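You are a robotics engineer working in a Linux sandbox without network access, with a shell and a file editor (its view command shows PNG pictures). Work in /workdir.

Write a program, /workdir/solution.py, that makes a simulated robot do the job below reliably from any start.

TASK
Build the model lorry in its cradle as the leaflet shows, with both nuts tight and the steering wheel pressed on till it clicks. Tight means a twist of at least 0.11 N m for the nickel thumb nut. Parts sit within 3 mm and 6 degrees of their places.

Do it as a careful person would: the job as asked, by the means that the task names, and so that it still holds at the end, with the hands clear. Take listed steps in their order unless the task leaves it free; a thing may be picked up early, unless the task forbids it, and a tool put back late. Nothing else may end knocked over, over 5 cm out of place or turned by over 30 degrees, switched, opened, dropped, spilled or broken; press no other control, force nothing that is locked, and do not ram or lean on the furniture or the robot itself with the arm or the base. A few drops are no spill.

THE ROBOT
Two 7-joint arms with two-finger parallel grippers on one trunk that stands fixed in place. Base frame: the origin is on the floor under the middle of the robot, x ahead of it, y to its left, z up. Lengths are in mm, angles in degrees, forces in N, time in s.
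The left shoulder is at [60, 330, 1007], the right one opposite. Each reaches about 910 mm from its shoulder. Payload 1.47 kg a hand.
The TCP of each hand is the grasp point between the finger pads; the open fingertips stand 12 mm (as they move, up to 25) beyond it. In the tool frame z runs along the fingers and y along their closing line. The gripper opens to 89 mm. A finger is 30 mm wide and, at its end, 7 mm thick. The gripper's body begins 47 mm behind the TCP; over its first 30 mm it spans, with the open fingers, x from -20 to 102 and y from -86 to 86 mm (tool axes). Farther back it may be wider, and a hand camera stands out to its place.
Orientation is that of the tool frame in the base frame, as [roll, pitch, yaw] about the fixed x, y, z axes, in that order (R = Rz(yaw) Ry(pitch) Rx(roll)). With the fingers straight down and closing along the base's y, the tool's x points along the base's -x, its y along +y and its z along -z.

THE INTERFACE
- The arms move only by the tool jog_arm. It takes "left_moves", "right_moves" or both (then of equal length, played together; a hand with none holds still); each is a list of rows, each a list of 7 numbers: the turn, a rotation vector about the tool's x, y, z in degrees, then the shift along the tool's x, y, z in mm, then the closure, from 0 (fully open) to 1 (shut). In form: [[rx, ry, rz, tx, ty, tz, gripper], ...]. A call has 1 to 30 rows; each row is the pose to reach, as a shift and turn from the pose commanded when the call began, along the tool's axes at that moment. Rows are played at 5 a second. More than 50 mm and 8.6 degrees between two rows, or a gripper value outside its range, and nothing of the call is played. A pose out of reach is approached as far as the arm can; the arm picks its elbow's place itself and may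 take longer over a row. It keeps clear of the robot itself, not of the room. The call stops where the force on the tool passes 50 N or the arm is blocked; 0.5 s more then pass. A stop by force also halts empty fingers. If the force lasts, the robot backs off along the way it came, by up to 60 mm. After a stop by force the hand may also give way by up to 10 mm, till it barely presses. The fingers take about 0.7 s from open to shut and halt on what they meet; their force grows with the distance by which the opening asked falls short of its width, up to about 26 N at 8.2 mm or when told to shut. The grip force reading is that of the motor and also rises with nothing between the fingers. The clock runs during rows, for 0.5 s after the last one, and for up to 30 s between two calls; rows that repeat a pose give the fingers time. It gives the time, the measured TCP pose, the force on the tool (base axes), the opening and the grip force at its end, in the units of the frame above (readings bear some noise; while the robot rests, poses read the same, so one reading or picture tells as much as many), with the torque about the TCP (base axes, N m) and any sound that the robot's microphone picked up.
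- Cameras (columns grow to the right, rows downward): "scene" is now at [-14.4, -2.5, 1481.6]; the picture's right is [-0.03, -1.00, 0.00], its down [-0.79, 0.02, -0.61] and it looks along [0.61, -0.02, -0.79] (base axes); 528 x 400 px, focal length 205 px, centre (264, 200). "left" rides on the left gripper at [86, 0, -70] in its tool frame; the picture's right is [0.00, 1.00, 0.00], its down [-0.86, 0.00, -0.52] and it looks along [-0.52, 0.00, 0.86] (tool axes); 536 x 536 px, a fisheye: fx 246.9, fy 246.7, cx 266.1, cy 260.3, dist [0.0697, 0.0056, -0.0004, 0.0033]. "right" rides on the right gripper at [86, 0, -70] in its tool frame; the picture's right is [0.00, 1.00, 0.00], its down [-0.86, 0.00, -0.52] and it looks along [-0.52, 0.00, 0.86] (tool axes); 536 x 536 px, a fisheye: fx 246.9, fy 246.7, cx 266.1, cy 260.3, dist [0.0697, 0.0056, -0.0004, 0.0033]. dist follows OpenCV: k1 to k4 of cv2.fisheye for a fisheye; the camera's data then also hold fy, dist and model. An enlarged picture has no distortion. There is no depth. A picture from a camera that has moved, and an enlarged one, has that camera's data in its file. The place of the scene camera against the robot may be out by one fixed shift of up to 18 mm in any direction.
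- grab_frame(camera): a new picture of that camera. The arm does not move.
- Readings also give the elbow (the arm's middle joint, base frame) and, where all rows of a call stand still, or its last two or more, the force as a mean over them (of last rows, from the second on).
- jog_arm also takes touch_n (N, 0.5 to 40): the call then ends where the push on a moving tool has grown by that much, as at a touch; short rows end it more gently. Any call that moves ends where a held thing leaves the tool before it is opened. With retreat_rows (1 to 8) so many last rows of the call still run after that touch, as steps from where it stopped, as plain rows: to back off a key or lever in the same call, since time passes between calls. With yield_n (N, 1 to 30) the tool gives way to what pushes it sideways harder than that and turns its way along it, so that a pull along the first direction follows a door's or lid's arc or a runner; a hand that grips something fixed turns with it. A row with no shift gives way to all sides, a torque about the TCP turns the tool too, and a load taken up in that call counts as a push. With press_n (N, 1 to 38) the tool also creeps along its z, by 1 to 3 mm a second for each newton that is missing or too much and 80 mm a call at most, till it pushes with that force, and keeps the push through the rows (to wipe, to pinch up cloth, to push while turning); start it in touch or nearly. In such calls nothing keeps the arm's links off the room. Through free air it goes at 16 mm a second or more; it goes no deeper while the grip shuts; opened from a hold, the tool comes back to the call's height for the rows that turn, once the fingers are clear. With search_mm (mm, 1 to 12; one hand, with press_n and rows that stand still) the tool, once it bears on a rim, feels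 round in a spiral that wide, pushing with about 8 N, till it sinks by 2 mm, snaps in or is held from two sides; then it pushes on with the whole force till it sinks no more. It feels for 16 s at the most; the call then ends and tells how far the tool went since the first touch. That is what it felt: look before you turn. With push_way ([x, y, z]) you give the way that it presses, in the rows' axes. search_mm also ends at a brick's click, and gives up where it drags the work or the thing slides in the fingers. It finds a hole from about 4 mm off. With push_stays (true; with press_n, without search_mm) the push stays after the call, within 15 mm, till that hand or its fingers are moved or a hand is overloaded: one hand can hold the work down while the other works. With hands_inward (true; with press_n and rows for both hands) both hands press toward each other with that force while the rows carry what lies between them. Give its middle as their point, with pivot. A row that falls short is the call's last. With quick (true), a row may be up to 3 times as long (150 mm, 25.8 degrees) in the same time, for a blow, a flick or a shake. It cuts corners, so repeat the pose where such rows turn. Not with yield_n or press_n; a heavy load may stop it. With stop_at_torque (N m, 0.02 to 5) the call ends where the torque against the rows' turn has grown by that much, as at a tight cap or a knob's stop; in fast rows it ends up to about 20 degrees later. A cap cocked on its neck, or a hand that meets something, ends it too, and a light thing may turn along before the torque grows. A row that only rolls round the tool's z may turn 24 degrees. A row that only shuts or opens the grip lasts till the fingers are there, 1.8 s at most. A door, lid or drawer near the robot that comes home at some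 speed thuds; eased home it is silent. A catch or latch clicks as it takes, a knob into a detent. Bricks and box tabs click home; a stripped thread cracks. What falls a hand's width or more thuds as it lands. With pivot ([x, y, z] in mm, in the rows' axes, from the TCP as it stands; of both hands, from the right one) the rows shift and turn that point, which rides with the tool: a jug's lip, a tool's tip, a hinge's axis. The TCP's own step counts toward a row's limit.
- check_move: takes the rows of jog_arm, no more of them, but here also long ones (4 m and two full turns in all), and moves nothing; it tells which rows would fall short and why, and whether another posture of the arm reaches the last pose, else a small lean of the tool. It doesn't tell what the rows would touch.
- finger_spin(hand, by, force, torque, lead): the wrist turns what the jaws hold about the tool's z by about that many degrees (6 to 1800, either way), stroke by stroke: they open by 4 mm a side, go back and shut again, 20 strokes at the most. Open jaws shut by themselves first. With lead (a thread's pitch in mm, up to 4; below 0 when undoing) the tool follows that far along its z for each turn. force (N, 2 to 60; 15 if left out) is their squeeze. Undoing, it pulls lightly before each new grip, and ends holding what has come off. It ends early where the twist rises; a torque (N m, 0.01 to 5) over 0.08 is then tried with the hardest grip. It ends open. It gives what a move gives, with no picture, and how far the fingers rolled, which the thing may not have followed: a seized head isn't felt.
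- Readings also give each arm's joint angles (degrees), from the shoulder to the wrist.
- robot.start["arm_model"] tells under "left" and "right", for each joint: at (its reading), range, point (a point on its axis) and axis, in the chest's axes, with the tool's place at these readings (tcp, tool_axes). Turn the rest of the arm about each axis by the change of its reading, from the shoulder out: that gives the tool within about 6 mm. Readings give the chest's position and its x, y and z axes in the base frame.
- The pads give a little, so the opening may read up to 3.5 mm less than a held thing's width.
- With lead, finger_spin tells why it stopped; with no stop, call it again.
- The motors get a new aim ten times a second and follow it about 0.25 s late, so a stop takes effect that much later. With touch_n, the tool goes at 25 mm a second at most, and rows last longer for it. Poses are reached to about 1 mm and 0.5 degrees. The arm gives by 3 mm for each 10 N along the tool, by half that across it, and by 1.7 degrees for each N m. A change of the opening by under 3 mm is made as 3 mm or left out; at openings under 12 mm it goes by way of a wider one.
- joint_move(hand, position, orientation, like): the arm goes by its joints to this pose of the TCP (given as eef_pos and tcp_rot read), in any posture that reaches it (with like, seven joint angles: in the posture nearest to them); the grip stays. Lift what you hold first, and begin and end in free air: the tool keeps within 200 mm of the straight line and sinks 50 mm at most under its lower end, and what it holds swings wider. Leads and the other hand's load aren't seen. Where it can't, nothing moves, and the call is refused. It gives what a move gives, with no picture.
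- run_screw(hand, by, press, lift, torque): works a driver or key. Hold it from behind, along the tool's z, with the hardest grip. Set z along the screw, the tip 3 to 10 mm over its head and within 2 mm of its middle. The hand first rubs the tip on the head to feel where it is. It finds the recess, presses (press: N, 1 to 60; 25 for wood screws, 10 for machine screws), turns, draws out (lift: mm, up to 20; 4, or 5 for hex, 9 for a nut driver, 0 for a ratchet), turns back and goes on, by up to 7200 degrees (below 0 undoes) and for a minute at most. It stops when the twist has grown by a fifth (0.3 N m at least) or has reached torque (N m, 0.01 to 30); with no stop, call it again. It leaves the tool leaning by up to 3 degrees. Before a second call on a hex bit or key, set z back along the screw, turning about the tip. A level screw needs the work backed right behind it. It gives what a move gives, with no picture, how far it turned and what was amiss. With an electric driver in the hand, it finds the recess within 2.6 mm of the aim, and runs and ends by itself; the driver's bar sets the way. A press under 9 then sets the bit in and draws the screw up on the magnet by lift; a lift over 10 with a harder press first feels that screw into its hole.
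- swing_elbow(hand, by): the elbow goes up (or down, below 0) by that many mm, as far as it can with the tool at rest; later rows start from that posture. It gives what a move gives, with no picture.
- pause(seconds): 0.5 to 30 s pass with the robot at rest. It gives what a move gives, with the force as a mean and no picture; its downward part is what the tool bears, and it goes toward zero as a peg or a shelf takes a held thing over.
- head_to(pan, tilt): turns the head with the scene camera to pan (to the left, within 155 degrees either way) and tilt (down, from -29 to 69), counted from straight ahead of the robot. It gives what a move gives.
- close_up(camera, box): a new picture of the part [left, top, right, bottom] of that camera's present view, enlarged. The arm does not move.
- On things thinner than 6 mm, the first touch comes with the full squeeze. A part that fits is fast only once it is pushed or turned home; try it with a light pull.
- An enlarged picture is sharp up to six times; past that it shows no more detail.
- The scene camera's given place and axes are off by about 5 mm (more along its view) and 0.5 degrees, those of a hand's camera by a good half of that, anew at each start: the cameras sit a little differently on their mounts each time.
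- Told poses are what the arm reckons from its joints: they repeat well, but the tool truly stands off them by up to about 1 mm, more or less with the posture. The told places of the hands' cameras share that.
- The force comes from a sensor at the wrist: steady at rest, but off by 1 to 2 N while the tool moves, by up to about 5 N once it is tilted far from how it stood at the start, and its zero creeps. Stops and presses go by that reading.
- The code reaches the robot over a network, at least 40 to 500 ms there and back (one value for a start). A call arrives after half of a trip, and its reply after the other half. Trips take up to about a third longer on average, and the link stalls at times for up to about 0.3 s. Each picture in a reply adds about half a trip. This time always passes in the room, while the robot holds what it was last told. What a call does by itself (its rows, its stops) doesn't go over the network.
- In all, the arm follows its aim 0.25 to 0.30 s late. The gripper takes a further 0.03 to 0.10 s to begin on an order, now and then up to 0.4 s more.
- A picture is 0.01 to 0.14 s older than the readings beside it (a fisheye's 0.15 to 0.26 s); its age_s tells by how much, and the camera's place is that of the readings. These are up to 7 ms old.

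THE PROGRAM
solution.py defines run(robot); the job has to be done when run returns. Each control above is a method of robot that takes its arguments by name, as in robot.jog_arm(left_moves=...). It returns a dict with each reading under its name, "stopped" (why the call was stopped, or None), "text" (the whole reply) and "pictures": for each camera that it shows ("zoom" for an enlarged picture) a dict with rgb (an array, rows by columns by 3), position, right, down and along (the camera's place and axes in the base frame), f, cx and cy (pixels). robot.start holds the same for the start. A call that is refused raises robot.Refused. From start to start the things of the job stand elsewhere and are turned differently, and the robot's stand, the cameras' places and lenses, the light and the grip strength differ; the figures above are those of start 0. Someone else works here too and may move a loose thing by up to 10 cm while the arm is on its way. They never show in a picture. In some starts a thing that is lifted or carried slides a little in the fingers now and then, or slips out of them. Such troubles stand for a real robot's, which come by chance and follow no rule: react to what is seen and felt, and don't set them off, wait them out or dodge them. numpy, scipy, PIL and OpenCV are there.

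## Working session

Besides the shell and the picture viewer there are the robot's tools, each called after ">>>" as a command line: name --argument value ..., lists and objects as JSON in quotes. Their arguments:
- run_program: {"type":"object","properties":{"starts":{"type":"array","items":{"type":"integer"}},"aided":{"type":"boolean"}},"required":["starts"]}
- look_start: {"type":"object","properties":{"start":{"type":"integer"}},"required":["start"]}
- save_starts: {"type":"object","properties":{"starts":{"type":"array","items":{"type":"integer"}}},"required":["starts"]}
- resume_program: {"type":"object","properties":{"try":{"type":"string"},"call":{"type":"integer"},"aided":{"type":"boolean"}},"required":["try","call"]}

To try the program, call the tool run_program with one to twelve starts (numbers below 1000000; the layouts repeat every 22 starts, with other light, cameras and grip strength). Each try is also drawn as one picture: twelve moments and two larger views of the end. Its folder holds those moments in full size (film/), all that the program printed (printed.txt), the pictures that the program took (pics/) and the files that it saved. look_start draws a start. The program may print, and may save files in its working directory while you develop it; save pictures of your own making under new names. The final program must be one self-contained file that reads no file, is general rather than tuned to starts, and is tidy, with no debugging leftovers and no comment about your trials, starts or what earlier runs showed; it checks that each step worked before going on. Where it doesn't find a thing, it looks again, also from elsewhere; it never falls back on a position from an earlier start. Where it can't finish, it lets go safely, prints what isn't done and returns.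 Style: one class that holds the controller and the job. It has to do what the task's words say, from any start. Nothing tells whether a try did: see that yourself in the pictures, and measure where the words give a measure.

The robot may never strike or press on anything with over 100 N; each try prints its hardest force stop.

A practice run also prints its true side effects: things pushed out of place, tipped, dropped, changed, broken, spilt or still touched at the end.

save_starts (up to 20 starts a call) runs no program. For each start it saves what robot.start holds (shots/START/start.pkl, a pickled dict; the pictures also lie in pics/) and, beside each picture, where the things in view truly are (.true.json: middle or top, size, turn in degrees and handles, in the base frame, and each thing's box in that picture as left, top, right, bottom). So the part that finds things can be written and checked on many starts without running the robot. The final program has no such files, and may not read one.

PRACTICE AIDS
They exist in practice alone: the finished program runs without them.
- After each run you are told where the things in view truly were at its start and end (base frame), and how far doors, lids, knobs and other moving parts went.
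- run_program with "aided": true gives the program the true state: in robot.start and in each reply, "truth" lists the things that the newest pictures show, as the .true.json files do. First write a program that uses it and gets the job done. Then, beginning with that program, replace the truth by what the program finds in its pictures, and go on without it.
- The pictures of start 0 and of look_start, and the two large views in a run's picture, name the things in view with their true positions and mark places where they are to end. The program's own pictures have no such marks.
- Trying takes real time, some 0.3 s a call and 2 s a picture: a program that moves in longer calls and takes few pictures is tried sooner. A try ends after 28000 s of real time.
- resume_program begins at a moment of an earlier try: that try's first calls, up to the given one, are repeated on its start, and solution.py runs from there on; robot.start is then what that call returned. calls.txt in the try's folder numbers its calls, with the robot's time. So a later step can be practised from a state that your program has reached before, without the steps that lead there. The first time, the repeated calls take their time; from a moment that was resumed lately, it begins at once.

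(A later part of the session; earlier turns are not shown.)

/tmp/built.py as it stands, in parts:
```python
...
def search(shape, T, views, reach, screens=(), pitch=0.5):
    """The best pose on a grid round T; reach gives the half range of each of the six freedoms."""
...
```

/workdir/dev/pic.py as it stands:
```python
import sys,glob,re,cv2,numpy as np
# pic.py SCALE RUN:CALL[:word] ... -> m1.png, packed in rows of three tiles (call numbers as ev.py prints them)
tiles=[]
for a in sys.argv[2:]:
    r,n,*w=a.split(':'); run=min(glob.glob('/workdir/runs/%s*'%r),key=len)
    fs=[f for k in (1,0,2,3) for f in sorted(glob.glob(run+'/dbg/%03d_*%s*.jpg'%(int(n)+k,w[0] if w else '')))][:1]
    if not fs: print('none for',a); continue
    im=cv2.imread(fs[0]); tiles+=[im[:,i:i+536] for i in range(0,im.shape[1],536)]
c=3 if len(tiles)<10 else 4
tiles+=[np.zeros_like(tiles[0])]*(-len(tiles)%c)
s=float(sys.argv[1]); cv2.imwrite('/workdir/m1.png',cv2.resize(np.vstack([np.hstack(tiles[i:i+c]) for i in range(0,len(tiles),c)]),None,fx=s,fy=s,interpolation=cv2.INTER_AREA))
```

>>> run_program --starts '[116,200,201,202,203,204,205,206,207,208,209,210]' --aided true

```text
start 116: the program ran to its end; ended at 1514 s after 765 calls; force stops 0; side effects: none; picture: runs/062_start116/film.png
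truly, at the start (base frame, mm): wheel set middle [490.0, 214.0, 759.0], turned 95.0 degrees; wheel set middle [577.0, 287.0, 759.0], turned -13.0 degrees; wheel set middle [502.0, 43.0, 759.0], turned -49.0 degrees; lorry chassis middle [703.0, 88.0, 768.0], turned -56.0 degrees; brass radiator middle [594.0, 176.0, 757.0], turned -72.0 degrees; teal bonnet middle [540.0, -169.0, 755.0], turned -50.0 degrees; red seat middle [665.0, 282.0, 753.0], turned 41.0 degrees; cream cab middle [734.0, 245.0, 769.0], turned 155.0 degrees; teal cab roof middle [827.0, 262.0, 747.0], turned -23.0 degrees; load bed middle [532.0, -324.0, 753.0], turned -138.0 degrees; side board middle [631.0, -206.0, 758.0], turned -96.0 degrees; side board middle [667.0, -209.0, 758.0], turned -96.0 degrees; end board middle [703.0, -213.0, 758.0], turned -96.0 degrees; end board middle [739.0, -217.0, 758.0], turned -96.0 degrees; steering wheel middle [718.0, -98.0, 744.0], turned 37.0 degrees; nickel thumb nut middle [809.0, -69.0, 745.0], turned -119.0 degrees
truly, at the end (base frame, mm): wheel set middle [633.0, -31.0, 769.0], turned 90.0 degrees; wheel set middle [633.0, 63.0, 769.0], turned -90.0 degrees; wheel set middle [633.0, -74.0, 769.0], turned -90.0 degrees; lorry chassis middle [633.0, -6.0, 789.0], turned -90.0 degrees; brass radiator middle [633.0, 89.0, 802.0], turned -90.0 degrees; teal bonnet middle [633.0, 65.0, 800.0], turned -91.0 degrees; red seat middle [633.0, 14.0, 798.0], turned -91.0 degrees; cream cab middle [633.0, 24.0, 808.0], turned -89.0 degrees; teal cab roof middle [633.0, 25.0, 838.0], turned -89.0 degrees; load bed middle [634.0, -54.0, 798.0], turned -89.0 degrees; side board middle [660.0, -53.0, 809.0], turned -89.0 degrees; side board middle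 [607.0, -55.0, 809.0], turned 91.0 degrees; end board middle [632.0, -1.0, 809.0], turned 1.0 degrees; end board middle [635.0, -105.0, 809.0], turned -179.0 degrees; steering wheel middle [633.0, 32.0, 812.0], turned 179.0 degrees; nickel thumb nut middle [634.0, -80.0, 800.0], turned -114.0 degrees
Setback: the load bed slipped out of the fingers.
Setback: the fingers missed the nut.
Setback: the roof is not home.
Setback: the cab has been knocked off its seat.
The lorry is built.

start 200: the program ran to its end; ended at 1096 s after 585 calls; force stops 0; side effects: none; picture: runs/062_start200/film.png
truly, at the start (base frame, mm): wheel set middle [294.0, -47.0, 759.0], turned 19.0 degrees; wheel set middle [381.0, 11.0, 759.0], turned 98.0 degrees; wheel set middle [542.0, -229.0, 759.0], turned -173.0 degrees; lorry chassis middle [292.0, -315.0, 767.0], turned -123.0 degrees; brass radiator middle [347.0, -138.0, 757.0], turned 110.0 degrees; teal bonnet middle [405.0, -148.0, 755.0], turned 70.0 degrees; red seat middle [720.0, -87.0, 753.0], turned -109.0 degrees; cream cab middle [523.0, -91.0, 769.0], turned -20.0 degrees; teal cab roof middle [453.0, -59.0, 747.0], turned 8.0 degrees; load bed middle [328.0, -656.0, 753.0], turned 19.0 degrees; side board middle [447.0, -569.0, 758.0], turned -93.0 degrees; side board middle [483.0, -571.0, 758.0], turned -93.0 degrees; end board middle [519.0, -572.0, 758.0], turned -93.0 degrees; end board middle [555.0, -574.0, 758.0], turned -93.0 degrees; steering wheel middle [362.0, -72.0, 744.0], turned 131.0 degrees; nickel thumb nut middle [299.0, -441.0, 745.0], turned 120.0 degrees
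truly, at the end (base frame, mm): wheel set middle [433.0, -373.0, 769.0], turned -90.0 degrees; wheel set middle [433.0, -236.0, 769.0], turned 90.0 degrees; wheel set middle [433.0, -330.0, 769.0], turned -90.0 degrees; lorry chassis middle [434.0, -304.0, 789.0], turned -90.0 degrees; brass radiator middle [434.0, -209.0, 802.0], turned 90.0 degrees; teal bonnet middle [434.0, -234.0, 800.0], turned -90.0 degrees; red seat middle [434.0, -284.0, 798.0], turned -90.0 degrees; cream cab middle [434.0, -274.0, 808.0], turned 90.0 degrees; teal cab roof middle [435.0, -274.0, 838.0], turned -90.0 degrees; load bed middle [434.0, -351.0, 798.0], turned 90.0 degrees; side board middle [408.0, -351.0, 809.0], turned -90.0 degrees; side board middle [460.0, -352.0, 809.0], turned -90.0 degrees; end board middle [434.0, -299.0, 809.0], turned -180.0 degrees; end board middle [434.0, -404.0, 809.0], turned -180.0 degrees; steering wheel middle [434.0, -266.0, 812.0], turned 117.0 degrees; nickel thumb nut middle [434.0, -378.0, 800.0], turned -90.0 degrees
The lorry is built.

start 201: the program ran to its end; ended at 1192 s after 579 calls; force stops 0; side effects: none; picture: runs/062_start201/film.png
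truly, at the start (base frame, mm): wheel set middle [365.0, -68.0, 759.0], turned -89.0 degrees; wheel set middle [418.0, -138.0, 759.0], turned -113.0 degrees; wheel set middle [373.0, -219.0, 759.0], turned -80.0 degrees; lorry chassis middle [388.0, -400.0, 767.0], turned -80.0 degrees; brass radiator middle [635.0, -195.0, 757.0], turned -57.0 degrees; teal bonnet middle [546.0, -153.0, 755.0], turned -109.0 degrees; red seat middle [641.0, -97.0, 753.0], turned -169.0 degrees; cream cab middle [700.0, -121.0, 769.0], turned 29.0 degrees; teal cab roof middle [564.0, -51.0, 747.0], turned -64.0 degrees; load bed middle [394.0, -647.0, 753.0], turned -60.0 degrees; side board middle [488.0, -646.0, 758.0], turned -85.0 degrees; side board middle [524.0, -643.0, 758.0], turned -85.0 degrees; end board middle [560.0, -640.0, 758.0], turned -85.0 degrees; end board middle [595.0, -637.0, 758.0], turned -85.0 degrees; steering wheel middle [502.0, -78.0, 744.0], turned 3.0 degrees; nickel thumb nut middle [457.0, -316.0, 745.0], turned -17.0 degrees
truly, at the end (base frame, mm): wheel set middle [532.0, -381.0, 769.0], turned -90.0 degrees; wheel set middle [533.0, -287.0, 769.0], turned -90.0 degrees; wheel set middle [532.0, -424.0, 769.0], turned -90.0 degrees; lorry chassis middle [533.0, -355.0, 789.0], turned -90.0 degrees; brass radiator middle [534.0, -260.0, 802.0], turned 90.0 degrees; teal bonnet middle [534.0, -286.0, 800.0], turned 90.0 degrees; red seat middle [534.0, -337.0, 798.0], turned -90.0 degrees; cream cab middle [534.0, -326.0, 808.0], turned -90.0 degrees; teal cab roof middle [534.0, -326.0, 838.0], turned -90.0 degrees; load bed middle [533.0, -403.0, 798.0], turned 90.0 degrees; side board middle [559.0, -404.0, 809.0], turned -90.0 degrees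; side board middle [507.0, -403.0, 809.0], turned -90.0 degrees; end board middle [533.0, -351.0, 809.0], turned 0.0 degrees; end board middle [533.0, -455.0, 809.0], turned 180.0 degrees; steering wheel middle [534.0, -317.0, 812.0], turned 167.0 degrees; nickel thumb nut middle [533.0, -429.0, 800.0], turned -138.0 degrees
The lorry is built.

start 202: the program ran to its end; ended at 1417 s after 720 calls; force stops 0; side effects: none; picture: runs/062_start202/film.png
truly, at the start (base frame, mm): wheel set middle [339.0, -76.0, 759.0], turned 7.0 degrees; wheel set middle [261.0, -131.0, 759.0], turned -99.0 degrees; wheel set middle [265.0, -198.0, 759.0], turned -84.0 degrees; lorry chassis middle [278.0, -350.0, 767.0], turned -72.0 degrees; brass radiator middle [422.0, -24.0, 757.0], turned -73.0 degrees; teal bonnet middle [430.0, -181.0, 755.0], turned 175.0 degrees; red seat middle [553.0, -304.0, 753.0], turned -4.0 degrees; cream cab middle [446.0, -79.0, 769.0], turned 109.0 degrees; teal cab roof middle [523.0, -187.0, 747.0], turned 53.0 degrees; load bed middle [326.0, -585.0, 753.0], turned -105.0 degrees; side board middle [421.0, -578.0, 758.0], turned -90.0 degrees; side board middle [457.0, -578.0, 758.0], turned -90.0 degrees; end board middle [493.0, -578.0, 758.0], turned -90.0 degrees; end board middle [529.0, -577.0, 758.0], turned -90.0 degrees; steering wheel middle [280.0, -56.0, 744.0], turned -153.0 degrees; nickel thumb nut middle [435.0, -708.0, 745.0], turned -137.0 degrees
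truly, at the end (base frame, mm): wheel set middle [432.0, -381.0, 769.0], turned -90.0 degrees; wheel set middle [432.0, -287.0, 769.0], turned -90.0 degrees; wheel set middle [432.0, -425.0, 769.0], turned -90.0 degrees; lorry chassis middle [432.0, -355.0, 789.0], turned -89.0 degrees; brass radiator middle [432.0, -260.0, 802.0], turned -89.0 degrees; teal bonnet middle [432.0, -285.0, 800.0], turned 91.0 degrees; red seat middle [432.0, -336.0, 798.0], turned -89.0 degrees; cream cab middle [432.0, -324.0, 808.0], turned -89.0 degrees; teal cab roof middle [431.0, -323.0, 838.0], turned -89.0 degrees; load bed middle [432.0, -403.0, 798.0], turned -89.0 degrees; side board middle [407.0, -403.0, 809.0], turned -89.0 degrees; side board middle [458.0, -402.0, 809.0], turned -89.0 degrees; end board middle [434.0, -455.0, 809.0], turned 1.0 degrees; end board middle [432.0, -351.0, 809.0], turned -179.0 degrees; steering wheel middle [432.0, -317.0, 812.0], turned -4.0 degrees; nickel thumb nut middle [433.0, -377.0, 800.0], turned 146.0 degrees
The lorry is built.

start 203: the program ran to its end; ended at 1076 s after 530 calls; force stops 0; side effects: none; picture: runs/062_start203/film.png
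truly, at the start (base frame, mm): wheel set middle [411.0, -91.0, 759.0], turned -84.0 degrees; wheel set middle [281.0, -92.0, 759.0], turned -97.0 degrees; wheel set middle [315.0, -186.0, 759.0], turned -67.0 degrees; lorry chassis middle [298.0, -337.0, 767.0], turned -90.0 degrees; brass radiator middle [237.0, -159.0, 757.0], turned 176.0 degrees; teal bonnet middle [558.0, -267.0, 755.0], turned -37.0 degrees; red seat middle [231.0, -348.0, 753.0], turned 135.0 degrees; cream cab middle [578.0, -78.0, 769.0], turned -141.0 degrees; teal cab roof middle [523.0, -192.0, 747.0], turned -92.0 degrees; load bed middle [324.0, -582.0, 753.0], turned -118.0 degrees; side board middle [427.0, -591.0, 758.0], turned -72.0 degrees; side board middle [461.0, -580.0, 758.0], turned -72.0 degrees; end board middle [495.0, -568.0, 758.0], turned -72.0 degrees; end board middle [529.0, -557.0, 758.0], turned -72.0 degrees; steering wheel middle [365.0, -33.0, 744.0], turned -117.0 degrees; nickel thumb nut middle [384.0, -717.0, 745.0], turned 180.0 degrees
truly, at the end (base frame, mm): wheel set middle [433.0, -380.0, 769.0], turned -90.0 degrees; wheel set middle [433.0, -286.0, 769.0], turned -90.0 degrees; wheel set middle [433.0, -423.0, 769.0], turned -90.0 degrees; lorry chassis middle [434.0, -354.0, 789.0], turned -90.0 degrees; brass radiator middle [434.0, -259.0, 802.0], turned -90.0 degrees; teal bonnet middle [434.0, -284.0, 800.0], turned 90.0 degrees; red seat middle [434.0, -335.0, 798.0], turned -90.0 degrees; cream cab middle [434.0, -323.0, 808.0], turned -90.0 degrees; teal cab roof middle [435.0, -323.0, 838.0], turned 90.0 degrees; load bed middle [434.0, -402.0, 798.0], turned 90.0 degrees; side board middle [408.0, -402.0, 809.0], turned -90.0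 degrees; side board middle [460.0, -402.0, 809.0], turned -90.0 degrees; end board middle [434.0, -454.0, 809.0], turned 0.0 degrees; end board middle [434.0, -350.0, 809.0], turned 0.0 degrees; steering wheel middle [434.0, -316.0, 812.0], turned -117.0 degrees; nickel thumb nut middle [434.0, -376.0, 800.0], turned 135.0 degrees
The lorry is built.

start 204: the program ran to its end; ended at 1531 s after 917 calls; force stops 0; side effects: none; picture: runs/062_start204/film.png
truly, at the start (base frame, mm): wheel set middle [490.0, 214.0, 759.0], turned 95.0 degrees; wheel set middle [577.0, 287.0, 759.0], turned -13.0 degrees; wheel set middle [502.0, 43.0, 759.0], turned -49.0 degrees; lorry chassis middle [703.0, 88.0, 768.0], turned -56.0 degrees; brass radiator middle [594.0, 176.0, 757.0], turned -72.0 degrees; teal bonnet middle [540.0, -169.0, 755.0], turned -50.0 degrees; red seat middle [665.0, 282.0, 753.0], turned 41.0 degrees; cream cab middle [734.0, 245.0, 769.0], turned 155.0 degrees; teal cab roof middle [827.0, 262.0, 747.0], turned -23.0 degrees; load bed middle [532.0, -324.0, 753.0], turned -138.0 degrees; side board middle [631.0, -206.0, 758.0], turned -96.0 degrees; side board middle [667.0, -209.0, 758.0], turned -96.0 degrees; end board middle [703.0, -213.0, 758.0], turned -96.0 degrees; end board middle [739.0, -217.0, 758.0], turned -96.0 degrees; steering wheel middle [718.0, -98.0, 744.0], turned 37.0 degrees; nickel thumb nut middle [809.0, -69.0, 745.0], turned -119.0 degrees
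truly, at the end (base frame, mm): wheel set middle [632.0, -31.0, 769.0], turned 90.0 degrees; wheel set middle [632.0, -74.0, 769.0], turned -90.0 degrees; wheel set middle [633.0, 63.0, 769.0], turned 90.0 degrees; lorry chassis middle [633.0, -6.0, 789.0], turned -91.0 degrees; brass radiator middle [634.0, 89.0, 802.0], turned -90.0 degrees; teal bonnet middle [634.0, 64.0, 800.0], turned -90.0 degrees; red seat middle [633.0, 14.0, 798.0], turned -91.0 degrees; cream cab middle [633.0, 23.0, 808.0], turned 89.0 degrees; teal cab roof middle [633.0, 23.0, 838.0], turned -91.0 degrees; load bed middle [632.0, -54.0, 798.0], turned -90.0 degrees; side board middle [606.0, -54.0, 809.0], turned 91.0 degrees; side board middle [659.0, -54.0, 809.0], turned 91.0 degrees; end board middle [632.0, -2.0, 809.0], turned 0.0 degrees; end board middle [633.0, -106.0, 809.0], turned -179.0 degrees; steering wheel middle [633.0, 32.0, 812.0], turned 172.0 degrees; nickel thumb nut middle [633.0, -28.0, 800.0], turned -160.0 degrees
Setback: the wheel set is not where it was.
Setback: the wheel set is not home.
Setback: the wheel set is not home.
Setback: the chassis is not where it was.
Setback: the chassis is not home.
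Setback: the fingers missed the nut.
The lorry is built.

start 205: the program ran to its end; ended at 1376 s after 674 calls; force stops 0; side effects: none; picture: runs/062_start205/film.png
truly, at the start (base frame, mm): wheel set middle [353.0, 255.0, 759.0], turned 128.0 degrees; wheel set middle [306.0, 188.0, 759.0], turned -129.0 degrees; wheel set middle [491.0, 334.0, 759.0], turned -63.0 degrees; lorry chassis middle [518.0, 41.0, 767.0], turned -46.0 degrees; brass radiator middle [495.0, 127.0, 757.0], turned -135.0 degrees; teal bonnet middle [455.0, 189.0, 755.0], turned -41.0 degrees; red seat middle [395.0, 165.0, 753.0], turned -96.0 degrees; cream cab middle [623.0, 307.0, 769.0], turned -172.0 degrees; teal cab roof middle [769.0, 189.0, 747.0], turned -52.0 degrees; load bed middle [698.0, -134.0, 753.0], turned -8.0 degrees; side board middle [789.0, -1.0, 758.0], turned -44.0 degrees; side board middle [814.0, 25.0, 758.0], turned -44.0 degrees; end board middle [839.0, 51.0, 758.0], turned -44.0 degrees; end board middle [863.0, 77.0, 758.0], turned -44.0 degrees; steering wheel middle [528.0, 222.0, 744.0], turned -168.0 degrees; nickel thumb nut middle [529.0, -57.0, 745.0], turned 92.0 degrees
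truly, at the end (base frame, mm): wheel set middle [646.0, 106.0, 769.0], turned 135.0 degrees; wheel set middle [676.0, 75.0, 769.0], turned -45.0 degrees; wheel set middle [580.0, 173.0, 769.0], turned -45.0 degrees; lorry chassis middle [629.0, 125.0, 789.0], turned -45.0 degrees; brass radiator middle [562.0, 192.0, 802.0], turned 135.0 degrees; teal bonnet middle [580.0, 174.0, 800.0], turned -45.0 degrees; red seat middle [615.0, 138.0, 798.0], turned -46.0 degrees; cream cab middle [607.0, 146.0, 808.0], turned 135.0 degrees; teal cab roof middle [607.0, 145.0, 838.0], turned 135.0 degrees; load bed middle [663.0, 91.0, 798.0], turned -45.0 degrees; side board middle [681.0, 109.0, 809.0], turned -45.0 degrees; side board middle [644.0, 72.0, 809.0], turned -45.0 degrees; end board middle [626.0, 127.0, 809.0], turned 45.0 degrees; end board middle [700.0, 54.0, 809.0], turned 45.0 degrees; steering wheel middle [602.0, 152.0, 812.0], turned 8.0 degrees; nickel thumb nut middle [644.0, 109.0, 800.0], turned -170.0 degrees
Setback: the wheel set slipped out of the fingers.
Setback: the wheel set slipped out of the fingers.
Setback: the chassis slipped out of the fingers.
Setback: the nut is not where it was.
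Setback: the radiator is not where it was.
The lorry is built.

start 206: the program ran to its end; ended at 2527 s after 1194 calls; force stops 0; side effects: ly roof on the floor; picture: runs/062_start206/film.png
truly, at the start (base frame, mm): wheel set middle [326.0, 271.0, 759.0], turned -119.0 degrees; wheel set middle [771.0, 276.0, 759.0], turned 124.0 degrees; wheel set middle [601.0, 199.0, 759.0], turned 95.0 degrees; lorry chassis middle [330.0, -21.0, 767.0], turned -102.0 degrees; brass radiator middle [373.0, 144.0, 757.0], turned 4.0 degrees; teal bonnet middle [469.0, 209.0, 755.0], turned 16.0 degrees; red seat middle [602.0, 109.0, 753.0], turned -87.0 degrees; cream cab middle [620.0, -10.0, 769.0], turned 71.0 degrees; teal cab roof middle [479.0, 290.0, 747.0], turned 162.0 degrees; load bed middle [354.0, -246.0, 753.0], turned -164.0 degrees; side board middle [482.0, -187.0, 758.0], turned -91.0 degrees; side board middle [518.0, -188.0, 758.0], turned -91.0 degrees; end board middle [554.0, -189.0, 758.0], turned -91.0 degrees; end board middle [590.0, -190.0, 758.0], turned -91.0 degrees; steering wheel middle [312.0, 177.0, 744.0], turned 77.0 degrees; nickel thumb nut middle [482.0, -95.0, 745.0], turned 57.0 degrees
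truly, at the end (base frame, mm): wheel set middle [483.0, 113.0, 769.0], turned 90.0 degrees; wheel set middle [482.0, -24.0, 769.0], turned 89.0 degrees; wheel set middle [483.0, 19.0, 769.0], turned 90.0 degrees; lorry chassis middle [483.0, 45.0, 789.0], turned -91.0 degrees; brass radiator middle [484.0, 140.0, 802.0], turned -91.0 degrees; teal bonnet middle [484.0, 115.0, 800.0], turned -91.0 degrees; red seat middle [483.0, 64.0, 798.0], turned -91.0 degrees; cream cab middle [483.0, 75.0, 808.0], turned -91.0 degrees; teal cab roof middle [705.0, 937.0, 7.0], turned 49.0 degrees; load bed middle [482.0, -3.0, 798.0], turned -90.0 degrees; side board middle [456.0, -3.0, 809.0], turned -90.0 degrees; side board middle [508.0, -4.0, 809.0], turned -90.0 degrees; end board middle [482.0, -55.0, 809.0], turned -180.0 degrees; end board middle [481.0, 49.0, 809.0], turned -180.0 degrees; steering wheel middle [483.0, 83.0, 812.0], turned 77.0 degrees; nickel thumb nut middle [481.0, -29.0, 800.0], turned 177.0 degrees
Setback: the roof slipped out of the fingers.
Setback: a roof was not found.
Setback: a roof was not found.
Setback: a roof was not found.
Setback: a roof was not found.
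Setback: a roof was not found.
Setback: a roof was not found.
Setback: a roof was not found.
EXC RuntimeError('stuck')

start 207: the program ran to its end; ended at 1107 s after 630 calls; force stops 0; side effects: none; picture: runs/062_start207/film.png
truly, at the start (base frame, mm): wheel set middle [329.0, -51.0, 759.0], turned -93.0 degrees; wheel set middle [264.0, -189.0, 759.0], turned 4.0 degrees; wheel set middle [529.0, -299.0, 759.0], turned -94.0 degrees; lorry chassis middle [307.0, -411.0, 767.0], turned 45.0 degrees; brass radiator middle [306.0, -251.0, 757.0], turned 96.0 degrees; teal bonnet middle [373.0, -152.0, 755.0], turned -87.0 degrees; red seat middle [508.0, -174.0, 753.0], turned 113.0 degrees; cream cab middle [584.0, -104.0, 769.0], turned 130.0 degrees; teal cab roof middle [517.0, -378.0, 747.0], turned 174.0 degrees; load bed middle [287.0, -608.0, 753.0], turned 53.0 degrees; side board middle [415.0, -573.0, 758.0], turned -90.0 degrees; side board middle [451.0, -573.0, 758.0], turned -90.0 degrees; end board middle [487.0, -573.0, 758.0], turned -90.0 degrees; end board middle [523.0, -573.0, 758.0], turned -90.0 degrees; steering wheel middle [548.0, -482.0, 744.0], turned -124.0 degrees; nickel thumb nut middle [573.0, -676.0, 745.0], turned 71.0 degrees
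truly, at the end (base frame, mm): wheel set middle [433.0, -380.0, 769.0], turned -90.0 degrees; wheel set middle [433.0, -423.0, 769.0], turned -90.0 degrees; wheel set middle [433.0, -286.0, 769.0], turned -90.0 degrees; lorry chassis middle [433.0, -354.0, 789.0], turned -90.0 degrees; brass radiator middle [432.0, -259.0, 802.0], turned 90.0 degrees; teal bonnet middle [432.0, -284.0, 800.0], turned 90.0 degrees; red seat middle [433.0, -335.0, 798.0], turned -90.0 degrees; cream cab middle [432.0, -323.0, 808.0], turned -90.0 degrees; teal cab roof middle [433.0, -323.0, 838.0], turned 90.0 degrees; load bed middle [433.0, -402.0, 798.0], turned -89.0 degrees; side board middle [407.0, -402.0, 809.0], turned -88.0 degrees; side board middle [459.0, -401.0, 809.0], turned -89.0 degrees; end board middle [432.0, -350.0, 809.0], turned 1.0 degrees; end board middle [434.0, -454.0, 809.0], turned -179.0 degrees; steering wheel middle [433.0, -316.0, 811.0], turned -92.0 degrees; nickel thumb nut middle [433.0, -428.0, 800.0], turned 40.0 degrees
Setback: the wheel set slipped out of the fingers.
Setback: the fingers missed the steering wheel.
Setback: the steering wheel slipped out of the fingers.
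The lorry is built.

start 208: the program ran to its end; ended at 1105 s after 580 calls; force stops 0; side effects: none; picture: runs/062_start208/film.png
truly, at the start (base frame, mm): wheel set middle [310.0, -19.0, 759.0], turned -130.0 degrees; wheel set middle [322.0, -94.0, 759.0], turned -85.0 degrees; wheel set middle [302.0, -236.0, 759.0], turned -90.0 degrees; lorry chassis middle [287.0, -381.0, 767.0], turned -109.0 degrees; brass radiator middle [522.0, -74.0, 757.0], turned -143.0 degrees; teal bonnet middle [467.0, -145.0, 755.0], turned 57.0 degrees; red seat middle [424.0, -42.0, 753.0], turned 87.0 degrees; cream cab middle [562.0, -380.0, 769.0], turned -178.0 degrees; teal cab roof middle [537.0, -258.0, 747.0], turned 89.0 degrees; load bed middle [295.0, -659.0, 753.0], turned 166.0 degrees; side board middle [445.0, -576.0, 758.0], turned -78.0 degrees; side board middle [480.0, -569.0, 758.0], turned -78.0 degrees; end board middle [515.0, -561.0, 758.0], turned -78.0 degrees; end board middle [551.0, -554.0, 758.0], turned -78.0 degrees; steering wheel middle [250.0, -98.0, 744.0], turned -47.0 degrees; nickel thumb nut middle [570.0, -317.0, 745.0], turned -18.0 degrees
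truly, at the end (base frame, mm): wheel set middle [432.0, -330.0, 769.0], turned -90.0 degrees; wheel set middle [432.0, -236.0, 769.0], turned -90.0 degrees; wheel set middle [432.0, -373.0, 769.0], turned -90.0 degrees; lorry chassis middle [432.0, -303.0, 789.0], turned -91.0 degrees; brass radiator middle [433.0, -209.0, 802.0], turned -91.0 degrees; teal bonnet middle [433.0, -234.0, 800.0], turned -90.0 degrees; red seat middle [433.0, -284.0, 798.0], turned -90.0 degrees; cream cab middle [433.0, -274.0, 808.0], turned -90.0 degrees; teal cab roof middle [433.0, -274.0, 838.0], turned 89.0 degrees; load bed middle [432.0, -351.0, 798.0], turned -91.0 degrees; side board middle [405.0, -350.0, 809.0], turned -91.0 degrees; side board middle [458.0, -352.0, 809.0], turned -91.0 degrees; end board middle [432.0, -299.0, 809.0], turned 0.0 degrees; end board middle [431.0, -403.0, 809.0], turned 0.0 degrees; steering wheel middle [433.0, -265.0, 812.0], turned -48.0 degrees; nickel thumb nut middle [432.0, -377.0, 800.0], turned 131.0 degrees
Setback: the end board slipped out of the fingers.
The lorry is built.

start 209: the program ran to its end; ended at 1020 s after 567 calls; force stops 0; side effects: none; picture: runs/062_start209/film.png
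truly, at the start (base frame, mm): wheel set middle [464.0, -105.0, 759.0], turned 47.0 degrees; wheel set middle [416.0, -258.0, 759.0], turned -102.0 degrees; wheel set middle [334.0, -481.0, 759.0], turned -167.0 degrees; lorry chassis middle [402.0, -405.0, 767.0], turned -90.0 degrees; brass radiator middle [656.0, -123.0, 757.0], turned -107.0 degrees; teal bonnet middle [662.0, -185.0, 755.0], turned 149.0 degrees; red seat middle [451.0, -497.0, 753.0], turned -173.0 degrees; cream cab middle [562.0, -186.0, 769.0], turned 45.0 degrees; teal cab roof middle [363.0, -165.0, 747.0], turned -107.0 degrees; load bed middle [407.0, -598.0, 753.0], turned 15.0 degrees; side board middle [537.0, -692.0, 758.0], turned -79.0 degrees; side board middle [573.0, -686.0, 758.0], turned -79.0 degrees; end board middle [608.0, -679.0, 758.0], turned -79.0 degrees; end board middle [643.0, -672.0, 758.0], turned -79.0 degrees; steering wheel middle [619.0, -470.0, 744.0], turned 16.0 degrees; nickel thumb nut middle [615.0, -517.0, 745.0], turned 136.0 degrees
truly, at the end (base frame, mm): wheel set middle [533.0, -337.0, 769.0], turned 90.0 degrees; wheel set middle [533.0, -431.0, 769.0], turned -90.0 degrees; wheel set middle [533.0, -474.0, 769.0], turned -90.0 degrees; lorry chassis middle [534.0, -405.0, 789.0], turned -90.0 degrees; brass radiator middle [534.0, -310.0, 802.0], turned 91.0 degrees; teal bonnet middle [534.0, -336.0, 800.0], turned -89.0 degrees; red seat middle [534.0, -386.0, 798.0], turned -90.0 degrees; cream cab middle [534.0, -376.0, 808.0], turned -90.0 degrees; teal cab roof middle [534.0, -376.0, 838.0], turned -90.0 degrees; load bed middle [534.0, -453.0, 798.0], turned 91.0 degrees; side board middle [560.0, -452.0, 809.0], turned -89.0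 degrees; side board middle [508.0, -453.0, 809.0], turned 91.0 degrees; end board middle [534.0, -505.0, 809.0], turned -179.0 degrees; end board middle [534.0, -401.0, 809.0], turned 1.0 degrees; steering wheel middle [534.0, -367.0, 812.0], turned -75.0 degrees; nickel thumb nut middle [534.0, -427.0, 800.0], turned 32.0 degrees
The lorry is built.

start 210: the program ran to its end; ended at 1199 s after 634 calls; force stops 0; side effects: none; picture: runs/062_start210/film.png
truly, at the start (base frame, mm): wheel set middle [360.0, 33.0, 759.0], turned -158.0 degrees; wheel set middle [495.0, 72.0, 759.0], turned -42.0 degrees; wheel set middle [433.0, 89.0, 759.0], turned -130.0 degrees; lorry chassis middle [486.0, -80.0, 767.0], turned -45.0 degrees; brass radiator middle [584.0, -79.0, 757.0], turned -67.0 degrees; teal bonnet middle [726.0, 56.0, 755.0], turned 63.0 degrees; red seat middle [606.0, 179.0, 753.0], turned 33.0 degrees; cream cab middle [578.0, 333.0, 769.0], turned 102.0 degrees; teal cab roof middle [542.0, 218.0, 747.0], turned -131.0 degrees; load bed middle [734.0, -256.0, 753.0], turned -71.0 degrees; side board middle [782.0, -149.0, 758.0], turned -47.0 degrees; side board middle [808.0, -124.0, 758.0], turned -47.0 degrees; end board middle [835.0, -99.0, 758.0], turned -47.0 degrees; end board middle [861.0, -75.0, 758.0], turned -47.0 degrees; steering wheel middle [676.0, 140.0, 744.0], turned -20.0 degrees; nickel thumb nut middle [641.0, -133.0, 745.0], turned 142.0 degrees
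truly, at the end (base frame, mm): wheel set middle [676.0, -66.0, 769.0], turned 135.0 degrees; wheel set middle [646.0, -35.0, 769.0], turned -46.0 degrees; wheel set middle [580.0, 32.0, 769.0], turned -45.0 degrees; lorry chassis middle [628.0, -17.0, 789.0], turned -46.0 degrees; brass radiator middle [562.0, 51.0, 802.0], turned 134.0 degrees; teal bonnet middle [579.0, 34.0, 800.0], turned -46.0 degrees; red seat middle [615.0, -3.0, 798.0], turned -46.0 degrees; cream cab middle [607.0, 5.0, 808.0], turned -46.0 degrees; teal cab roof middle [607.0, 5.0, 838.0], turned 134.0 degrees; load bed middle [662.0, -51.0, 798.0], turned 135.0 degrees; side board middle [680.0, -33.0, 809.0], turned -45.0 degrees; side board middle [644.0, -70.0, 809.0], turned -45.0 degrees; end board middle [625.0, -14.0, 809.0], turned -135.0 degrees; end board middle [699.0, -88.0, 809.0], turned -135.0 degrees; steering wheel middle [602.0, 10.0, 812.0], turned 55.0 degrees; nickel thumb nut middle [680.0, -70.0, 800.0], turned 7.0 degrees
Setback: the wheel set is not where it was.
Setback: the end board is not home.
The lorry is built.
```

```bash
cd /workdir && n=$(grep -n "SETBACK the roof slipped" runs/062_start206/log.txt | cut -d: -f1); sed -n "$((n-26)),$((n+4))p" runs/062_start206/log.txt | cut -c1-300
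```

```text
538 876/958 jog_a r 4 {'touch_n': 2} [482.7, 75.6, 855.1] [-179.8, 0.0, -0.8] w 40.0 F [-0.4, -0.2, -0.1] [54, 29, -12, 97, 8, 54, 40]  
539 877/960 jog_a r 3  [482.9, 75.8, 854.1] [-179.8, 0.0, -0.8] w 40.0 F [-0.4, 0.0, 1.1] [54, 29, -12, 97, 8, 54, 40]  
step -0.0 1.1 [ 0.02 -0.01]
down -0.0 [0.72 0.42 0.25]
540 878/961 jog_a r 2  [482.9, 75.8, 854.1] [-179.8, 0.0, -0.8] w 48.0 F [-0.2, -0.2, 0.2] [54, 29, -12, 97, 8, 54, 40]  
541 878/962 jog_a r 3  [482.3, 75.3, 899.9] [-179.8, 0.0, -0.8] w 48.0 F [-0.5, 0.2, 0.2] [54, 26, -12, 94, 6, 60, 40]  
   lorry 0.64 [0.11 0.23 0.22] [0.   0.01 0.06]
   placed cab [0.79 0.79 0.79 0.79]
   sits [ 0.61 -0.75  0.13] [-0.27  0.13 -0.07] aside 0.9 rise 0.3
   sits [ 0.61 -0.75  0.13] [-0.27  0.13 -0.07] aside 0.9 rise 0.3
plan roof ('left', 'c5.0 w44', 'tip', array([-0.  , -0.  ,  5.15]), array([72.6,  0. , -0. ]), array([-0.8, -0. ,  0. ]), 'goal 0 room 20.0')
543 880/964 jog_a r 2  [482.3, 75.4, 899.6] [-179.8, 0.0, -0.8] w 48.0 F [-0.4, 0.3, 0.2] [54, 26, -12, 94, 6, 60, 40]  
544 882/969 jog_a r 22  [208.8, -590.1, 1098.8] [-179.6, 0.0, -59.8] w 48.0 F [-0.4, 0.0, 0.1] [18, -59, -41, 123, -36, 106, 43]  
545 882/970 jog_a l 2  [341.5, 430.8, 1100.3] [179.9, 0.0, 20.3] w 30.4 F [0.2, 0.3, -0.1] [7, -37, -18, 126, -11, 90, 13]  
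546 884/973 jog_a l 13  [479.3, 289.3, 812.4] [179.9, -0.1, 72.8] w 68.4 F [-0.1, 0.1, -0.1] [8, 6, -2, 138, 0, 35, 78]  
   refit roof [0.98 0.98 0.98] [-0.53  0.38 -0.05] -0.0
plan roof ('left', 'c4.3 w44', 'tip', array([-0.  , -0.  ,  5.15]), array([72.6, -0. , -0. ]), array([-0.8, -0. ,  0. ]), 'goal 0 room 20.0')
548 885/975 jog_a l 2  [479.4, 289.3, 812.5] [179.9, -0.1, 72.8] w 68.4 F [0.1, 0.1, -0.1] [8, 6, -2, 138, 0, 35, 78]  
549 886/976 jog_a l 5  [479.4, 290.3, 786.0] [179.9, -0.1, 72.8] w 58.4 F [0.2, -0.2, 0.1] [8, 10, -2, 139, 0, 31, 78]  
550 886/978 jog_a l 2 {'touch_n': 3} [479.5, 290.3, 775.0] [179.9, -0.1, 72.8] w 58.4 F [0.1, -0.1, 0.0] [8, 12, -2, 139, 1, 29, 78]  
551 886/979 jog_a l 4 {'touch_n': 3} [479.0, 290.3, 768.7] [179.9, -0.1, 72.8] w 58.4 F [-0.1, 0.2, 0.2] [8, 13, -2, 139, 1, 28, 78]  
552 887/980 jog_a l 2  [479.1, 290.3, 768.9] [179.9, -0.1, 72.8] w 43.9 F [0.1, 0.1, 0.4] [8, 13, -2, 139, 1, 28, 78]  
grasp [-0.51  0.02  0.21] [ 0.1 -0.1  0.2] 43.9
553 888/982 jog_a l 3  [479.5, 290.6, 813.7] [179.9, -0.1, 72.8] w 43.9 F [0.0, 0.2, -0.5] [8, 6, -2, 138, 0, 36, 78]  
554 888/983 jog_a l 15  [472.4, 252.8, 883.1] [179.9, 0.0, 60.0] w 34.5 F [0.1, -0.2, -0.1] [10, -3, 0, 135, 0, 48, 70] stopped in row 4 (left hand): the held thing left the tool; the comman {'heard': 'thud'}
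555 889/984 jog_a l 2  [472.3, 252.5, 883.2] [179.9, 0.0, 60.0] w 54.3 F [0.2, -0.1, 0.1] [10, -3, 0, 135, 0, 48, 70]  {'heard': 'thud'}
SETBACK the roof slipped out of the fingers
556 889/985 jog_a l 2  [472.4, 252.2, 913.0] [179.9, 0.0, 60.0] w 54.3 F [0.1, -0.3, -0.4] [10, -6, 0, 133, 0, 53, 71]  
557 889/986 jog_a l 2  [472.4, 252.4, 913.1] [179.9, 0.0, 60.0] w 54.3 F [0.0, -0.2, -0.3] [10, -6, 0, 133, 0, 53, 70]  
558 890/989 jog_a l 14  [408.3, 264.5, 999.1] [-180.0, -14.9, -10.7] w 54.3 F [-0.1, -0.4, -0.4] [20, -36, -8, 148, -7, 53, 6]  
   search roof []
```

```bash
cd /workdir && ls runs/062_start206 | grep -v state_; ls runs/062_start206/film; python3 dev/pic.py 0.8 062_start206:547:refit 062_start206:559:search
```

```text
calls.txt
dbg
film
film.png
log.txt
pics
printed.txt
solution.py
survey.pkl
00_0s.png
01_60s.png
02_117s.png
03_250s.png
04_390s.png
05_595s.png
06_866s.png
07_1070s.png
08_1324s.png
09_1729s.png
10_2141s.png
11_2527s.png
```

View /workdir/m1.png

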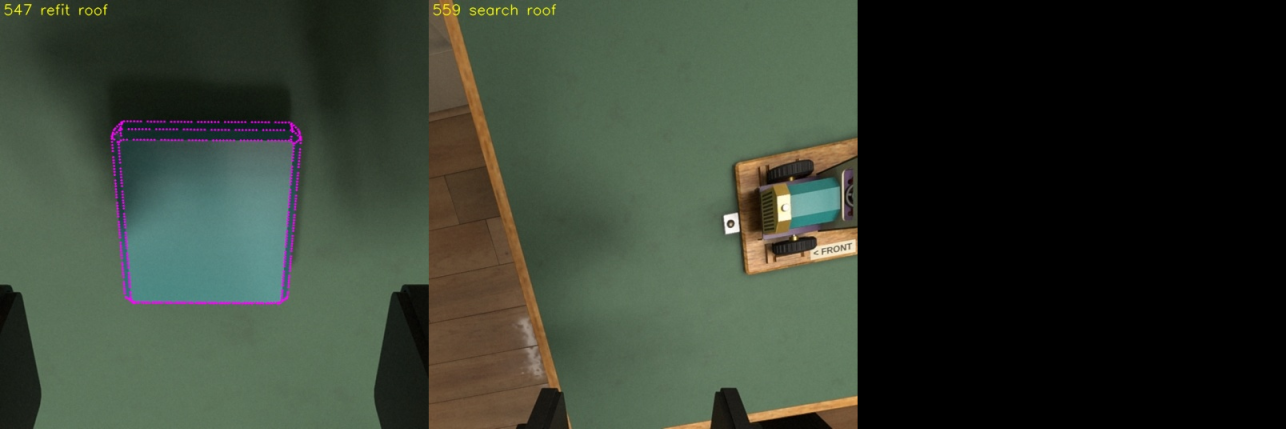

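View /workdir/runs/062_start206/film.png

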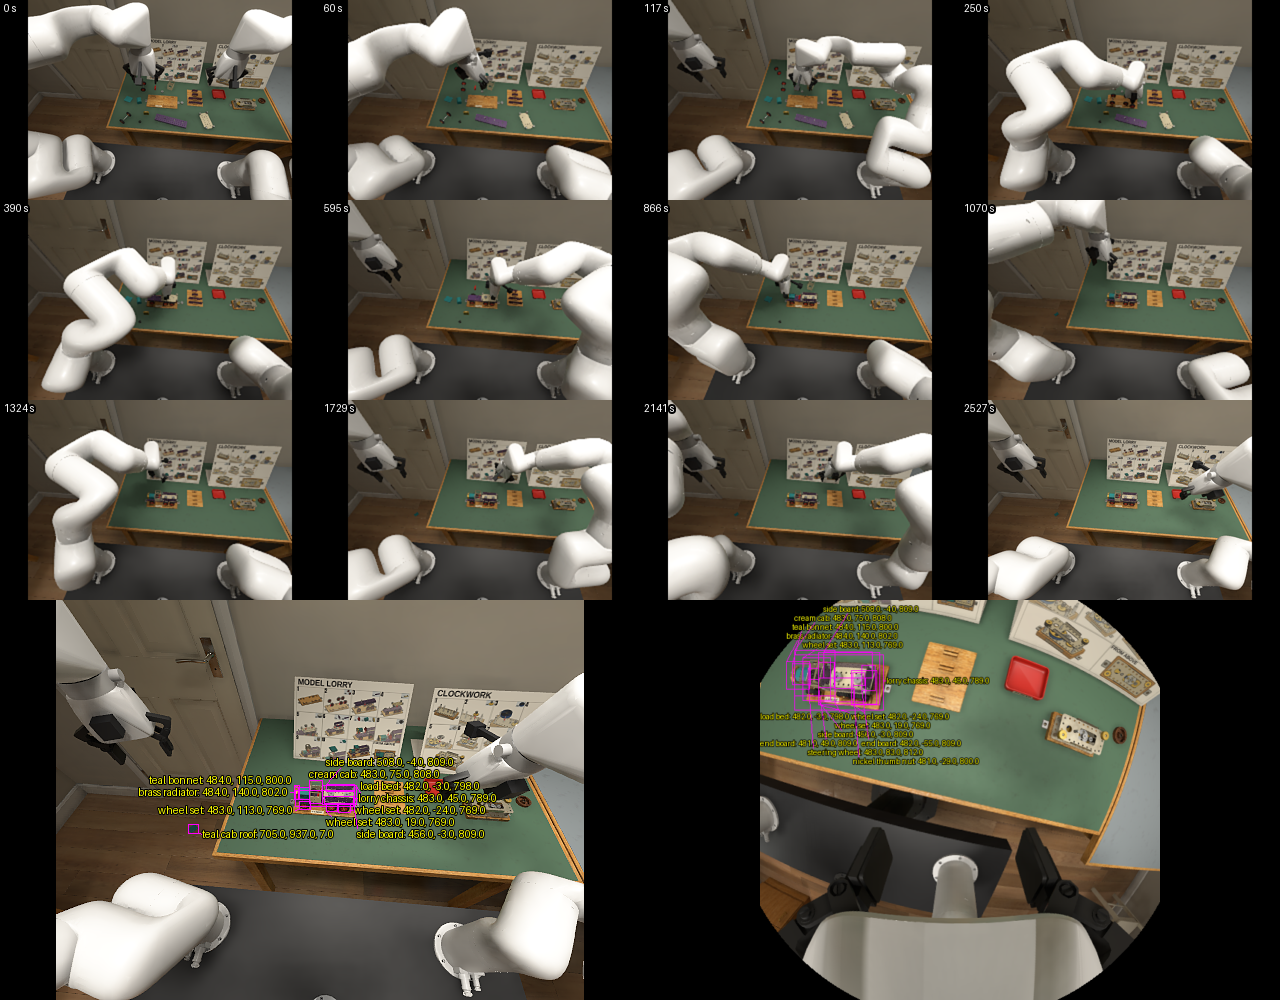

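```bash
cd /workdir && cat > dev/slips.py <<'E'
import glob,re,numpy as np,sys
def arr(s): return np.array([float(x) for x in re.findall(r'-?\d+\.?\d*',s)])
for f in sorted(glob.glob('/workdir/runs/0[3-9]*/log.txt')+glob.glob('/workdir/runs/1*/log.txt')):
    L=open(f).read().split('\n')
    if f.split('/')[-2]<sys.argv[1]: continue
    for i,l in enumerate(L):
        m=re.match(r'SETBACK the (.*) slipped',l)
        if not m or any('INJECT' in x for x in L[i-5:i]): continue
        calls=[(j,x) for j,x in enumerate(L[:i]) if re.match(r'\d+ \d+/\d+ (jog|joint)',x)]
        (_,prev),(_,c)=calls[-3],calls[-2]
        P=lambda x:[arr(y) for y in re.findall(r'\[[^\]]*\]',re.sub(r'\{[^}]*\}','',x))[:2]]
        p,r=P(c); p0,_=P(prev)
        g=[j for j in range(i) if L[j].startswith('grasp')][-1]; ng=sum(j>g for j,_ in calls)-1
        pl=[L[j] for j in range(g) if L[j].startswith('plan')][-1]; w=re.search(r' w(\d+)',pl).group(1)
        loc=None
        for x in L[i:]:
            if x.startswith('plan') or x.startswith('SETBACK a'): break
            mm=re.match(r'\s+locate '+m.group(1)+r' (\S+) (\[.*\]) (\S+)',x)
            if mm and (loc is None or float(mm.group(1))>loc[0]): loc=(float(mm.group(1)),arr(mm.group(2)),float(mm.group(3)))
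        row=re.search(r'row (\d+)',c)
        s='%-13s %-14s w%-2s call %d row %s/%s z %3.0f from %3.0f moved %3.0f'%(f.split('/')[-2],m.group(1),w,ng,row and row.group(1),c.split()[4],p[2]-740,p0[2]-740,np.linalg.norm((p-p0)[:2]))
        if loc:
            d=(loc[1]-p)[:2]; a=np.radians(r[2]); s+=' | dist %3.0f toolx %4.0f y %4.0f tilt %3.0f'%(np.linalg.norm(d),d@[np.cos(a),np.sin(a)],d@[-np.sin(a),np.cos(a)],loc[2])
        print(s)
E
python3 dev/slips.py 040
```

```text
041_start2    wheel set      w4  call 0 row None/2 z  36 from  36 moved   0
041_start2    wheel set      w4  call 1 row None/3 z  80 from  36 moved   0
041_start20   nut            w19 call 0 row None/2 z  28 from  28 moved   0
041_start8    wheel set      w4  call 0 row None/2 z  38 from  37 moved   0
045_start4    load bed       w58 call 0 row None/2 z  39 from  39 moved   0 | dist  28 toolx   27 y    7 tilt   4
047_start2    chassis        w44 call 1 row None/3 z  84 from  39 moved   1 | dist 100 toolx  -31 y  -95 tilt 166
047_start4    end board      w1  call 1 row None/3 z  96 from  50 moved   1 | dist 136 toolx  -86 y -105 tilt  90
047_start4    end board      w41 call 1 row None/3 z  72 from  28 moved   1 | dist  36 toolx  -26 y   25 tilt  88
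047_start7    nut            w19 call 1 row None/3 z  74 from  29 moved   1 | dist  21 toolx  -19 y   -9 tilt   7
047_start7    bonnet         w32 call 1 row None/2 z  53 from  41 moved   1 | dist   2 toolx   -1 y    2 tilt   0
047_start7    cab            w40 call 1 row None/3 z 120 from  75 moved   0 | dist  95 toolx   -1 y  -95 tilt  90
047_start8    wheel set      w4  call 1 row None/3 z  81 from  36 moved   1 | dist   9 toolx   -3 y   -9 tilt   0
047_start8    end board      w1  call 0 row None/2 z  50 from  50 moved   0 | dist   0 toolx   -0 y    0 tilt   0
047_start8    side board     w1  call 0 row None/2 z  50 from  50 moved   0 | dist  15 toolx   15 y    1 tilt   0
049_start17   nut            w19 call 2 row 7/11 z 100 from  73 moved 188 | dist  59 toolx   46 y  -37 tilt   0
049_start18   load bed       w58 call 1 row 3/3 z  71 from  26 moved   0 | dist   5 toolx   -2 y    4 tilt   0
049_start18   end board      w1  call 2 row 10/17 z 140 from  96 moved 177 | dist 108 toolx  101 y  -38 tilt  90
049_start18   end board      w41 call 1 row 3/3 z  72 from  28 moved   1 | dist  11 toolx   11 y   -1 tilt  90
049_start18   end board      w28 call 1 row 3/3 z  71 from  28 moved   1 | dist  14 toolx   14 y   -1 tilt  90
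049_start18   side board     w1  call 1 row 3/3 z  93 from  48 moved   1
049_start19   wheel set      w4  call 1 row 3/3 z  81 from  36 moved   1 | dist   7 toolx   -4 y    6 tilt  76
049_start19   nut            w19 call 1 row 2/2 z  47 from  29 moved   0 | dist   1 toolx   -0 y   -1 tilt   0
052_start18   side board     w28 call 2 row 9/22 z 100 from  69 moved  91 | dist 116 toolx   33 y -111 tilt  90
052_start18   bonnet         w38 call 1 row 3/3 z  86 from  41 moved   0 | dist  44 toolx  -44 y   -4 tilt 180
054_start14   chassis        w44 call 1 row 3/3 z  85 from  39 moved   1 | dist  25 toolx  -14 y  -21 tilt   0
054_start14   radiator       w36 call 1 row 2/2 z  64 from  46 moved   0 | dist  10 toolx  -10 y   -2 tilt  90
054_start19   side board     w1  call 1 row 3/3 z  93 from  48 moved   0 | dist  10 toolx   10 y   -0 tilt   0
054_start2    bonnet         w32 call 2 row 12/26 z 112 from  86 moved  33 | dist  18 toolx    3 y  -18 tilt  83
054_start20   side board     w1  call 1 row 3/3 z  92 from  47 moved   1 | dist  12 toolx    0 y  -12 tilt  64
054_start20   side board     w28 call 1 row 3/3 z  72 from  28 moved   1 | dist  20 toolx   20 y    1 tilt  90
054_start20   radiator       w36 call 1 row 3/3 z  76 from  30 moved   0 | dist  32 toolx  -30 y   11 tilt  90
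054_start4    load bed       w58 call 1 row 3/3 z  72 from  26 moved   0 | dist   7 toolx   -1 y   -7 tilt   0
057_start121  end board      w1  call 1 row 3/3 z  94 from  49 moved   1 | dist   0 toolx    0 y   -0 tilt   0
057_start121  end board      w1  call 1 row 3/3 z  90 from  45 moved   0 | dist  17 toolx   -0 y   17 tilt  90
057_start121  end board      w41 call 2 row 22/26 z 133 from  69 moved 124 | dist 100 toolx  -61 y  -79 tilt  90
057_start121  side board     w1  call 2 row 4/30 z 144 from  94 moved  22 | dist  26 toolx  -23 y  -12 tilt  90
060_start114  wheel set      w4  call 2 row 7/11 z  97 from  82 moved 185 | dist  81 toolx  -36 y   73 tilt  25
060_start123  wheel set      w4  call 2 row 5/16 z  92 from  82 moved  62 | dist  74 toolx   26 y   69 tilt  76
061_start116  wheel set      w4  call 1 row 3/3 z  81 from  36 moved   0 | dist  18 toolx    1 y  -18 tilt  76
061_start116  end board      w1  call 1 row 3/3 z  95 from  50 moved   0 | dist  14 toolx    1 y  -14 tilt  90
061_start116  side board     w1  call 2 row 7/7 z 142 from 130 moved  20 | dist  13 toolx   13 y    1 tilt  16
061_start116  cab            w48 call 1 row 3/3 z 160 from 115 moved   0 | dist  12 toolx   12 y    2 tilt   0
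061_start139  side board     w1  call 1 row 3/3 z  95 from  50 moved   1 | dist   7 toolx    7 y   -0 tilt   0
061_start150  chassis        w44 call 2 row 11/23 z  98 from  83 moved  58 | dist  25 toolx  -25 y    3 tilt  18
061_start150  cab            w40 call 2 row 5/28 z 176 from  76 moved   6 | dist  95 toolx   95 y   -3 tilt   0
062_start116  load bed       w58 call 1 row 3/3 z  72 from  27 moved   1 | dist   5 toolx    4 y   -3 tilt   0
062_start205  wheel set      w4  call 2 row 9/16 z 102 from  82 moved 231 | dist  58 toolx  -44 y   37 tilt  81
062_start205  wheel set      w37 call 2 row 17/17 z  58 from  89 moved 261 | dist  46 toolx   46 y   -0 tilt  76
062_start205  chassis        w44 call 6 row 12/15 z  69 from  78 moved   1 | dist  14 toolx   14 y   -1 tilt   0
062_start206  roof           w44 call 2 row 4/15 z 143 from  74 moved  38 | dist  43 toolx   42 y   12 tilt 167
062_start207  wheel set      w4  call 2 row 8/8 z  66 from  66 moved 142 | dist  13 toolx   12 y    4 tilt   9
062_start207  steering wheel w19 call 2 row 28/30 z 134 from  76 moved 158 | dist  97 toolx   62 y  -75 tilt  52
062_start208  end board      w1  call 1 row 3/3 z  94 from  49 moved   0 | dist  15 toolx    1 y   15 tilt  67
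```

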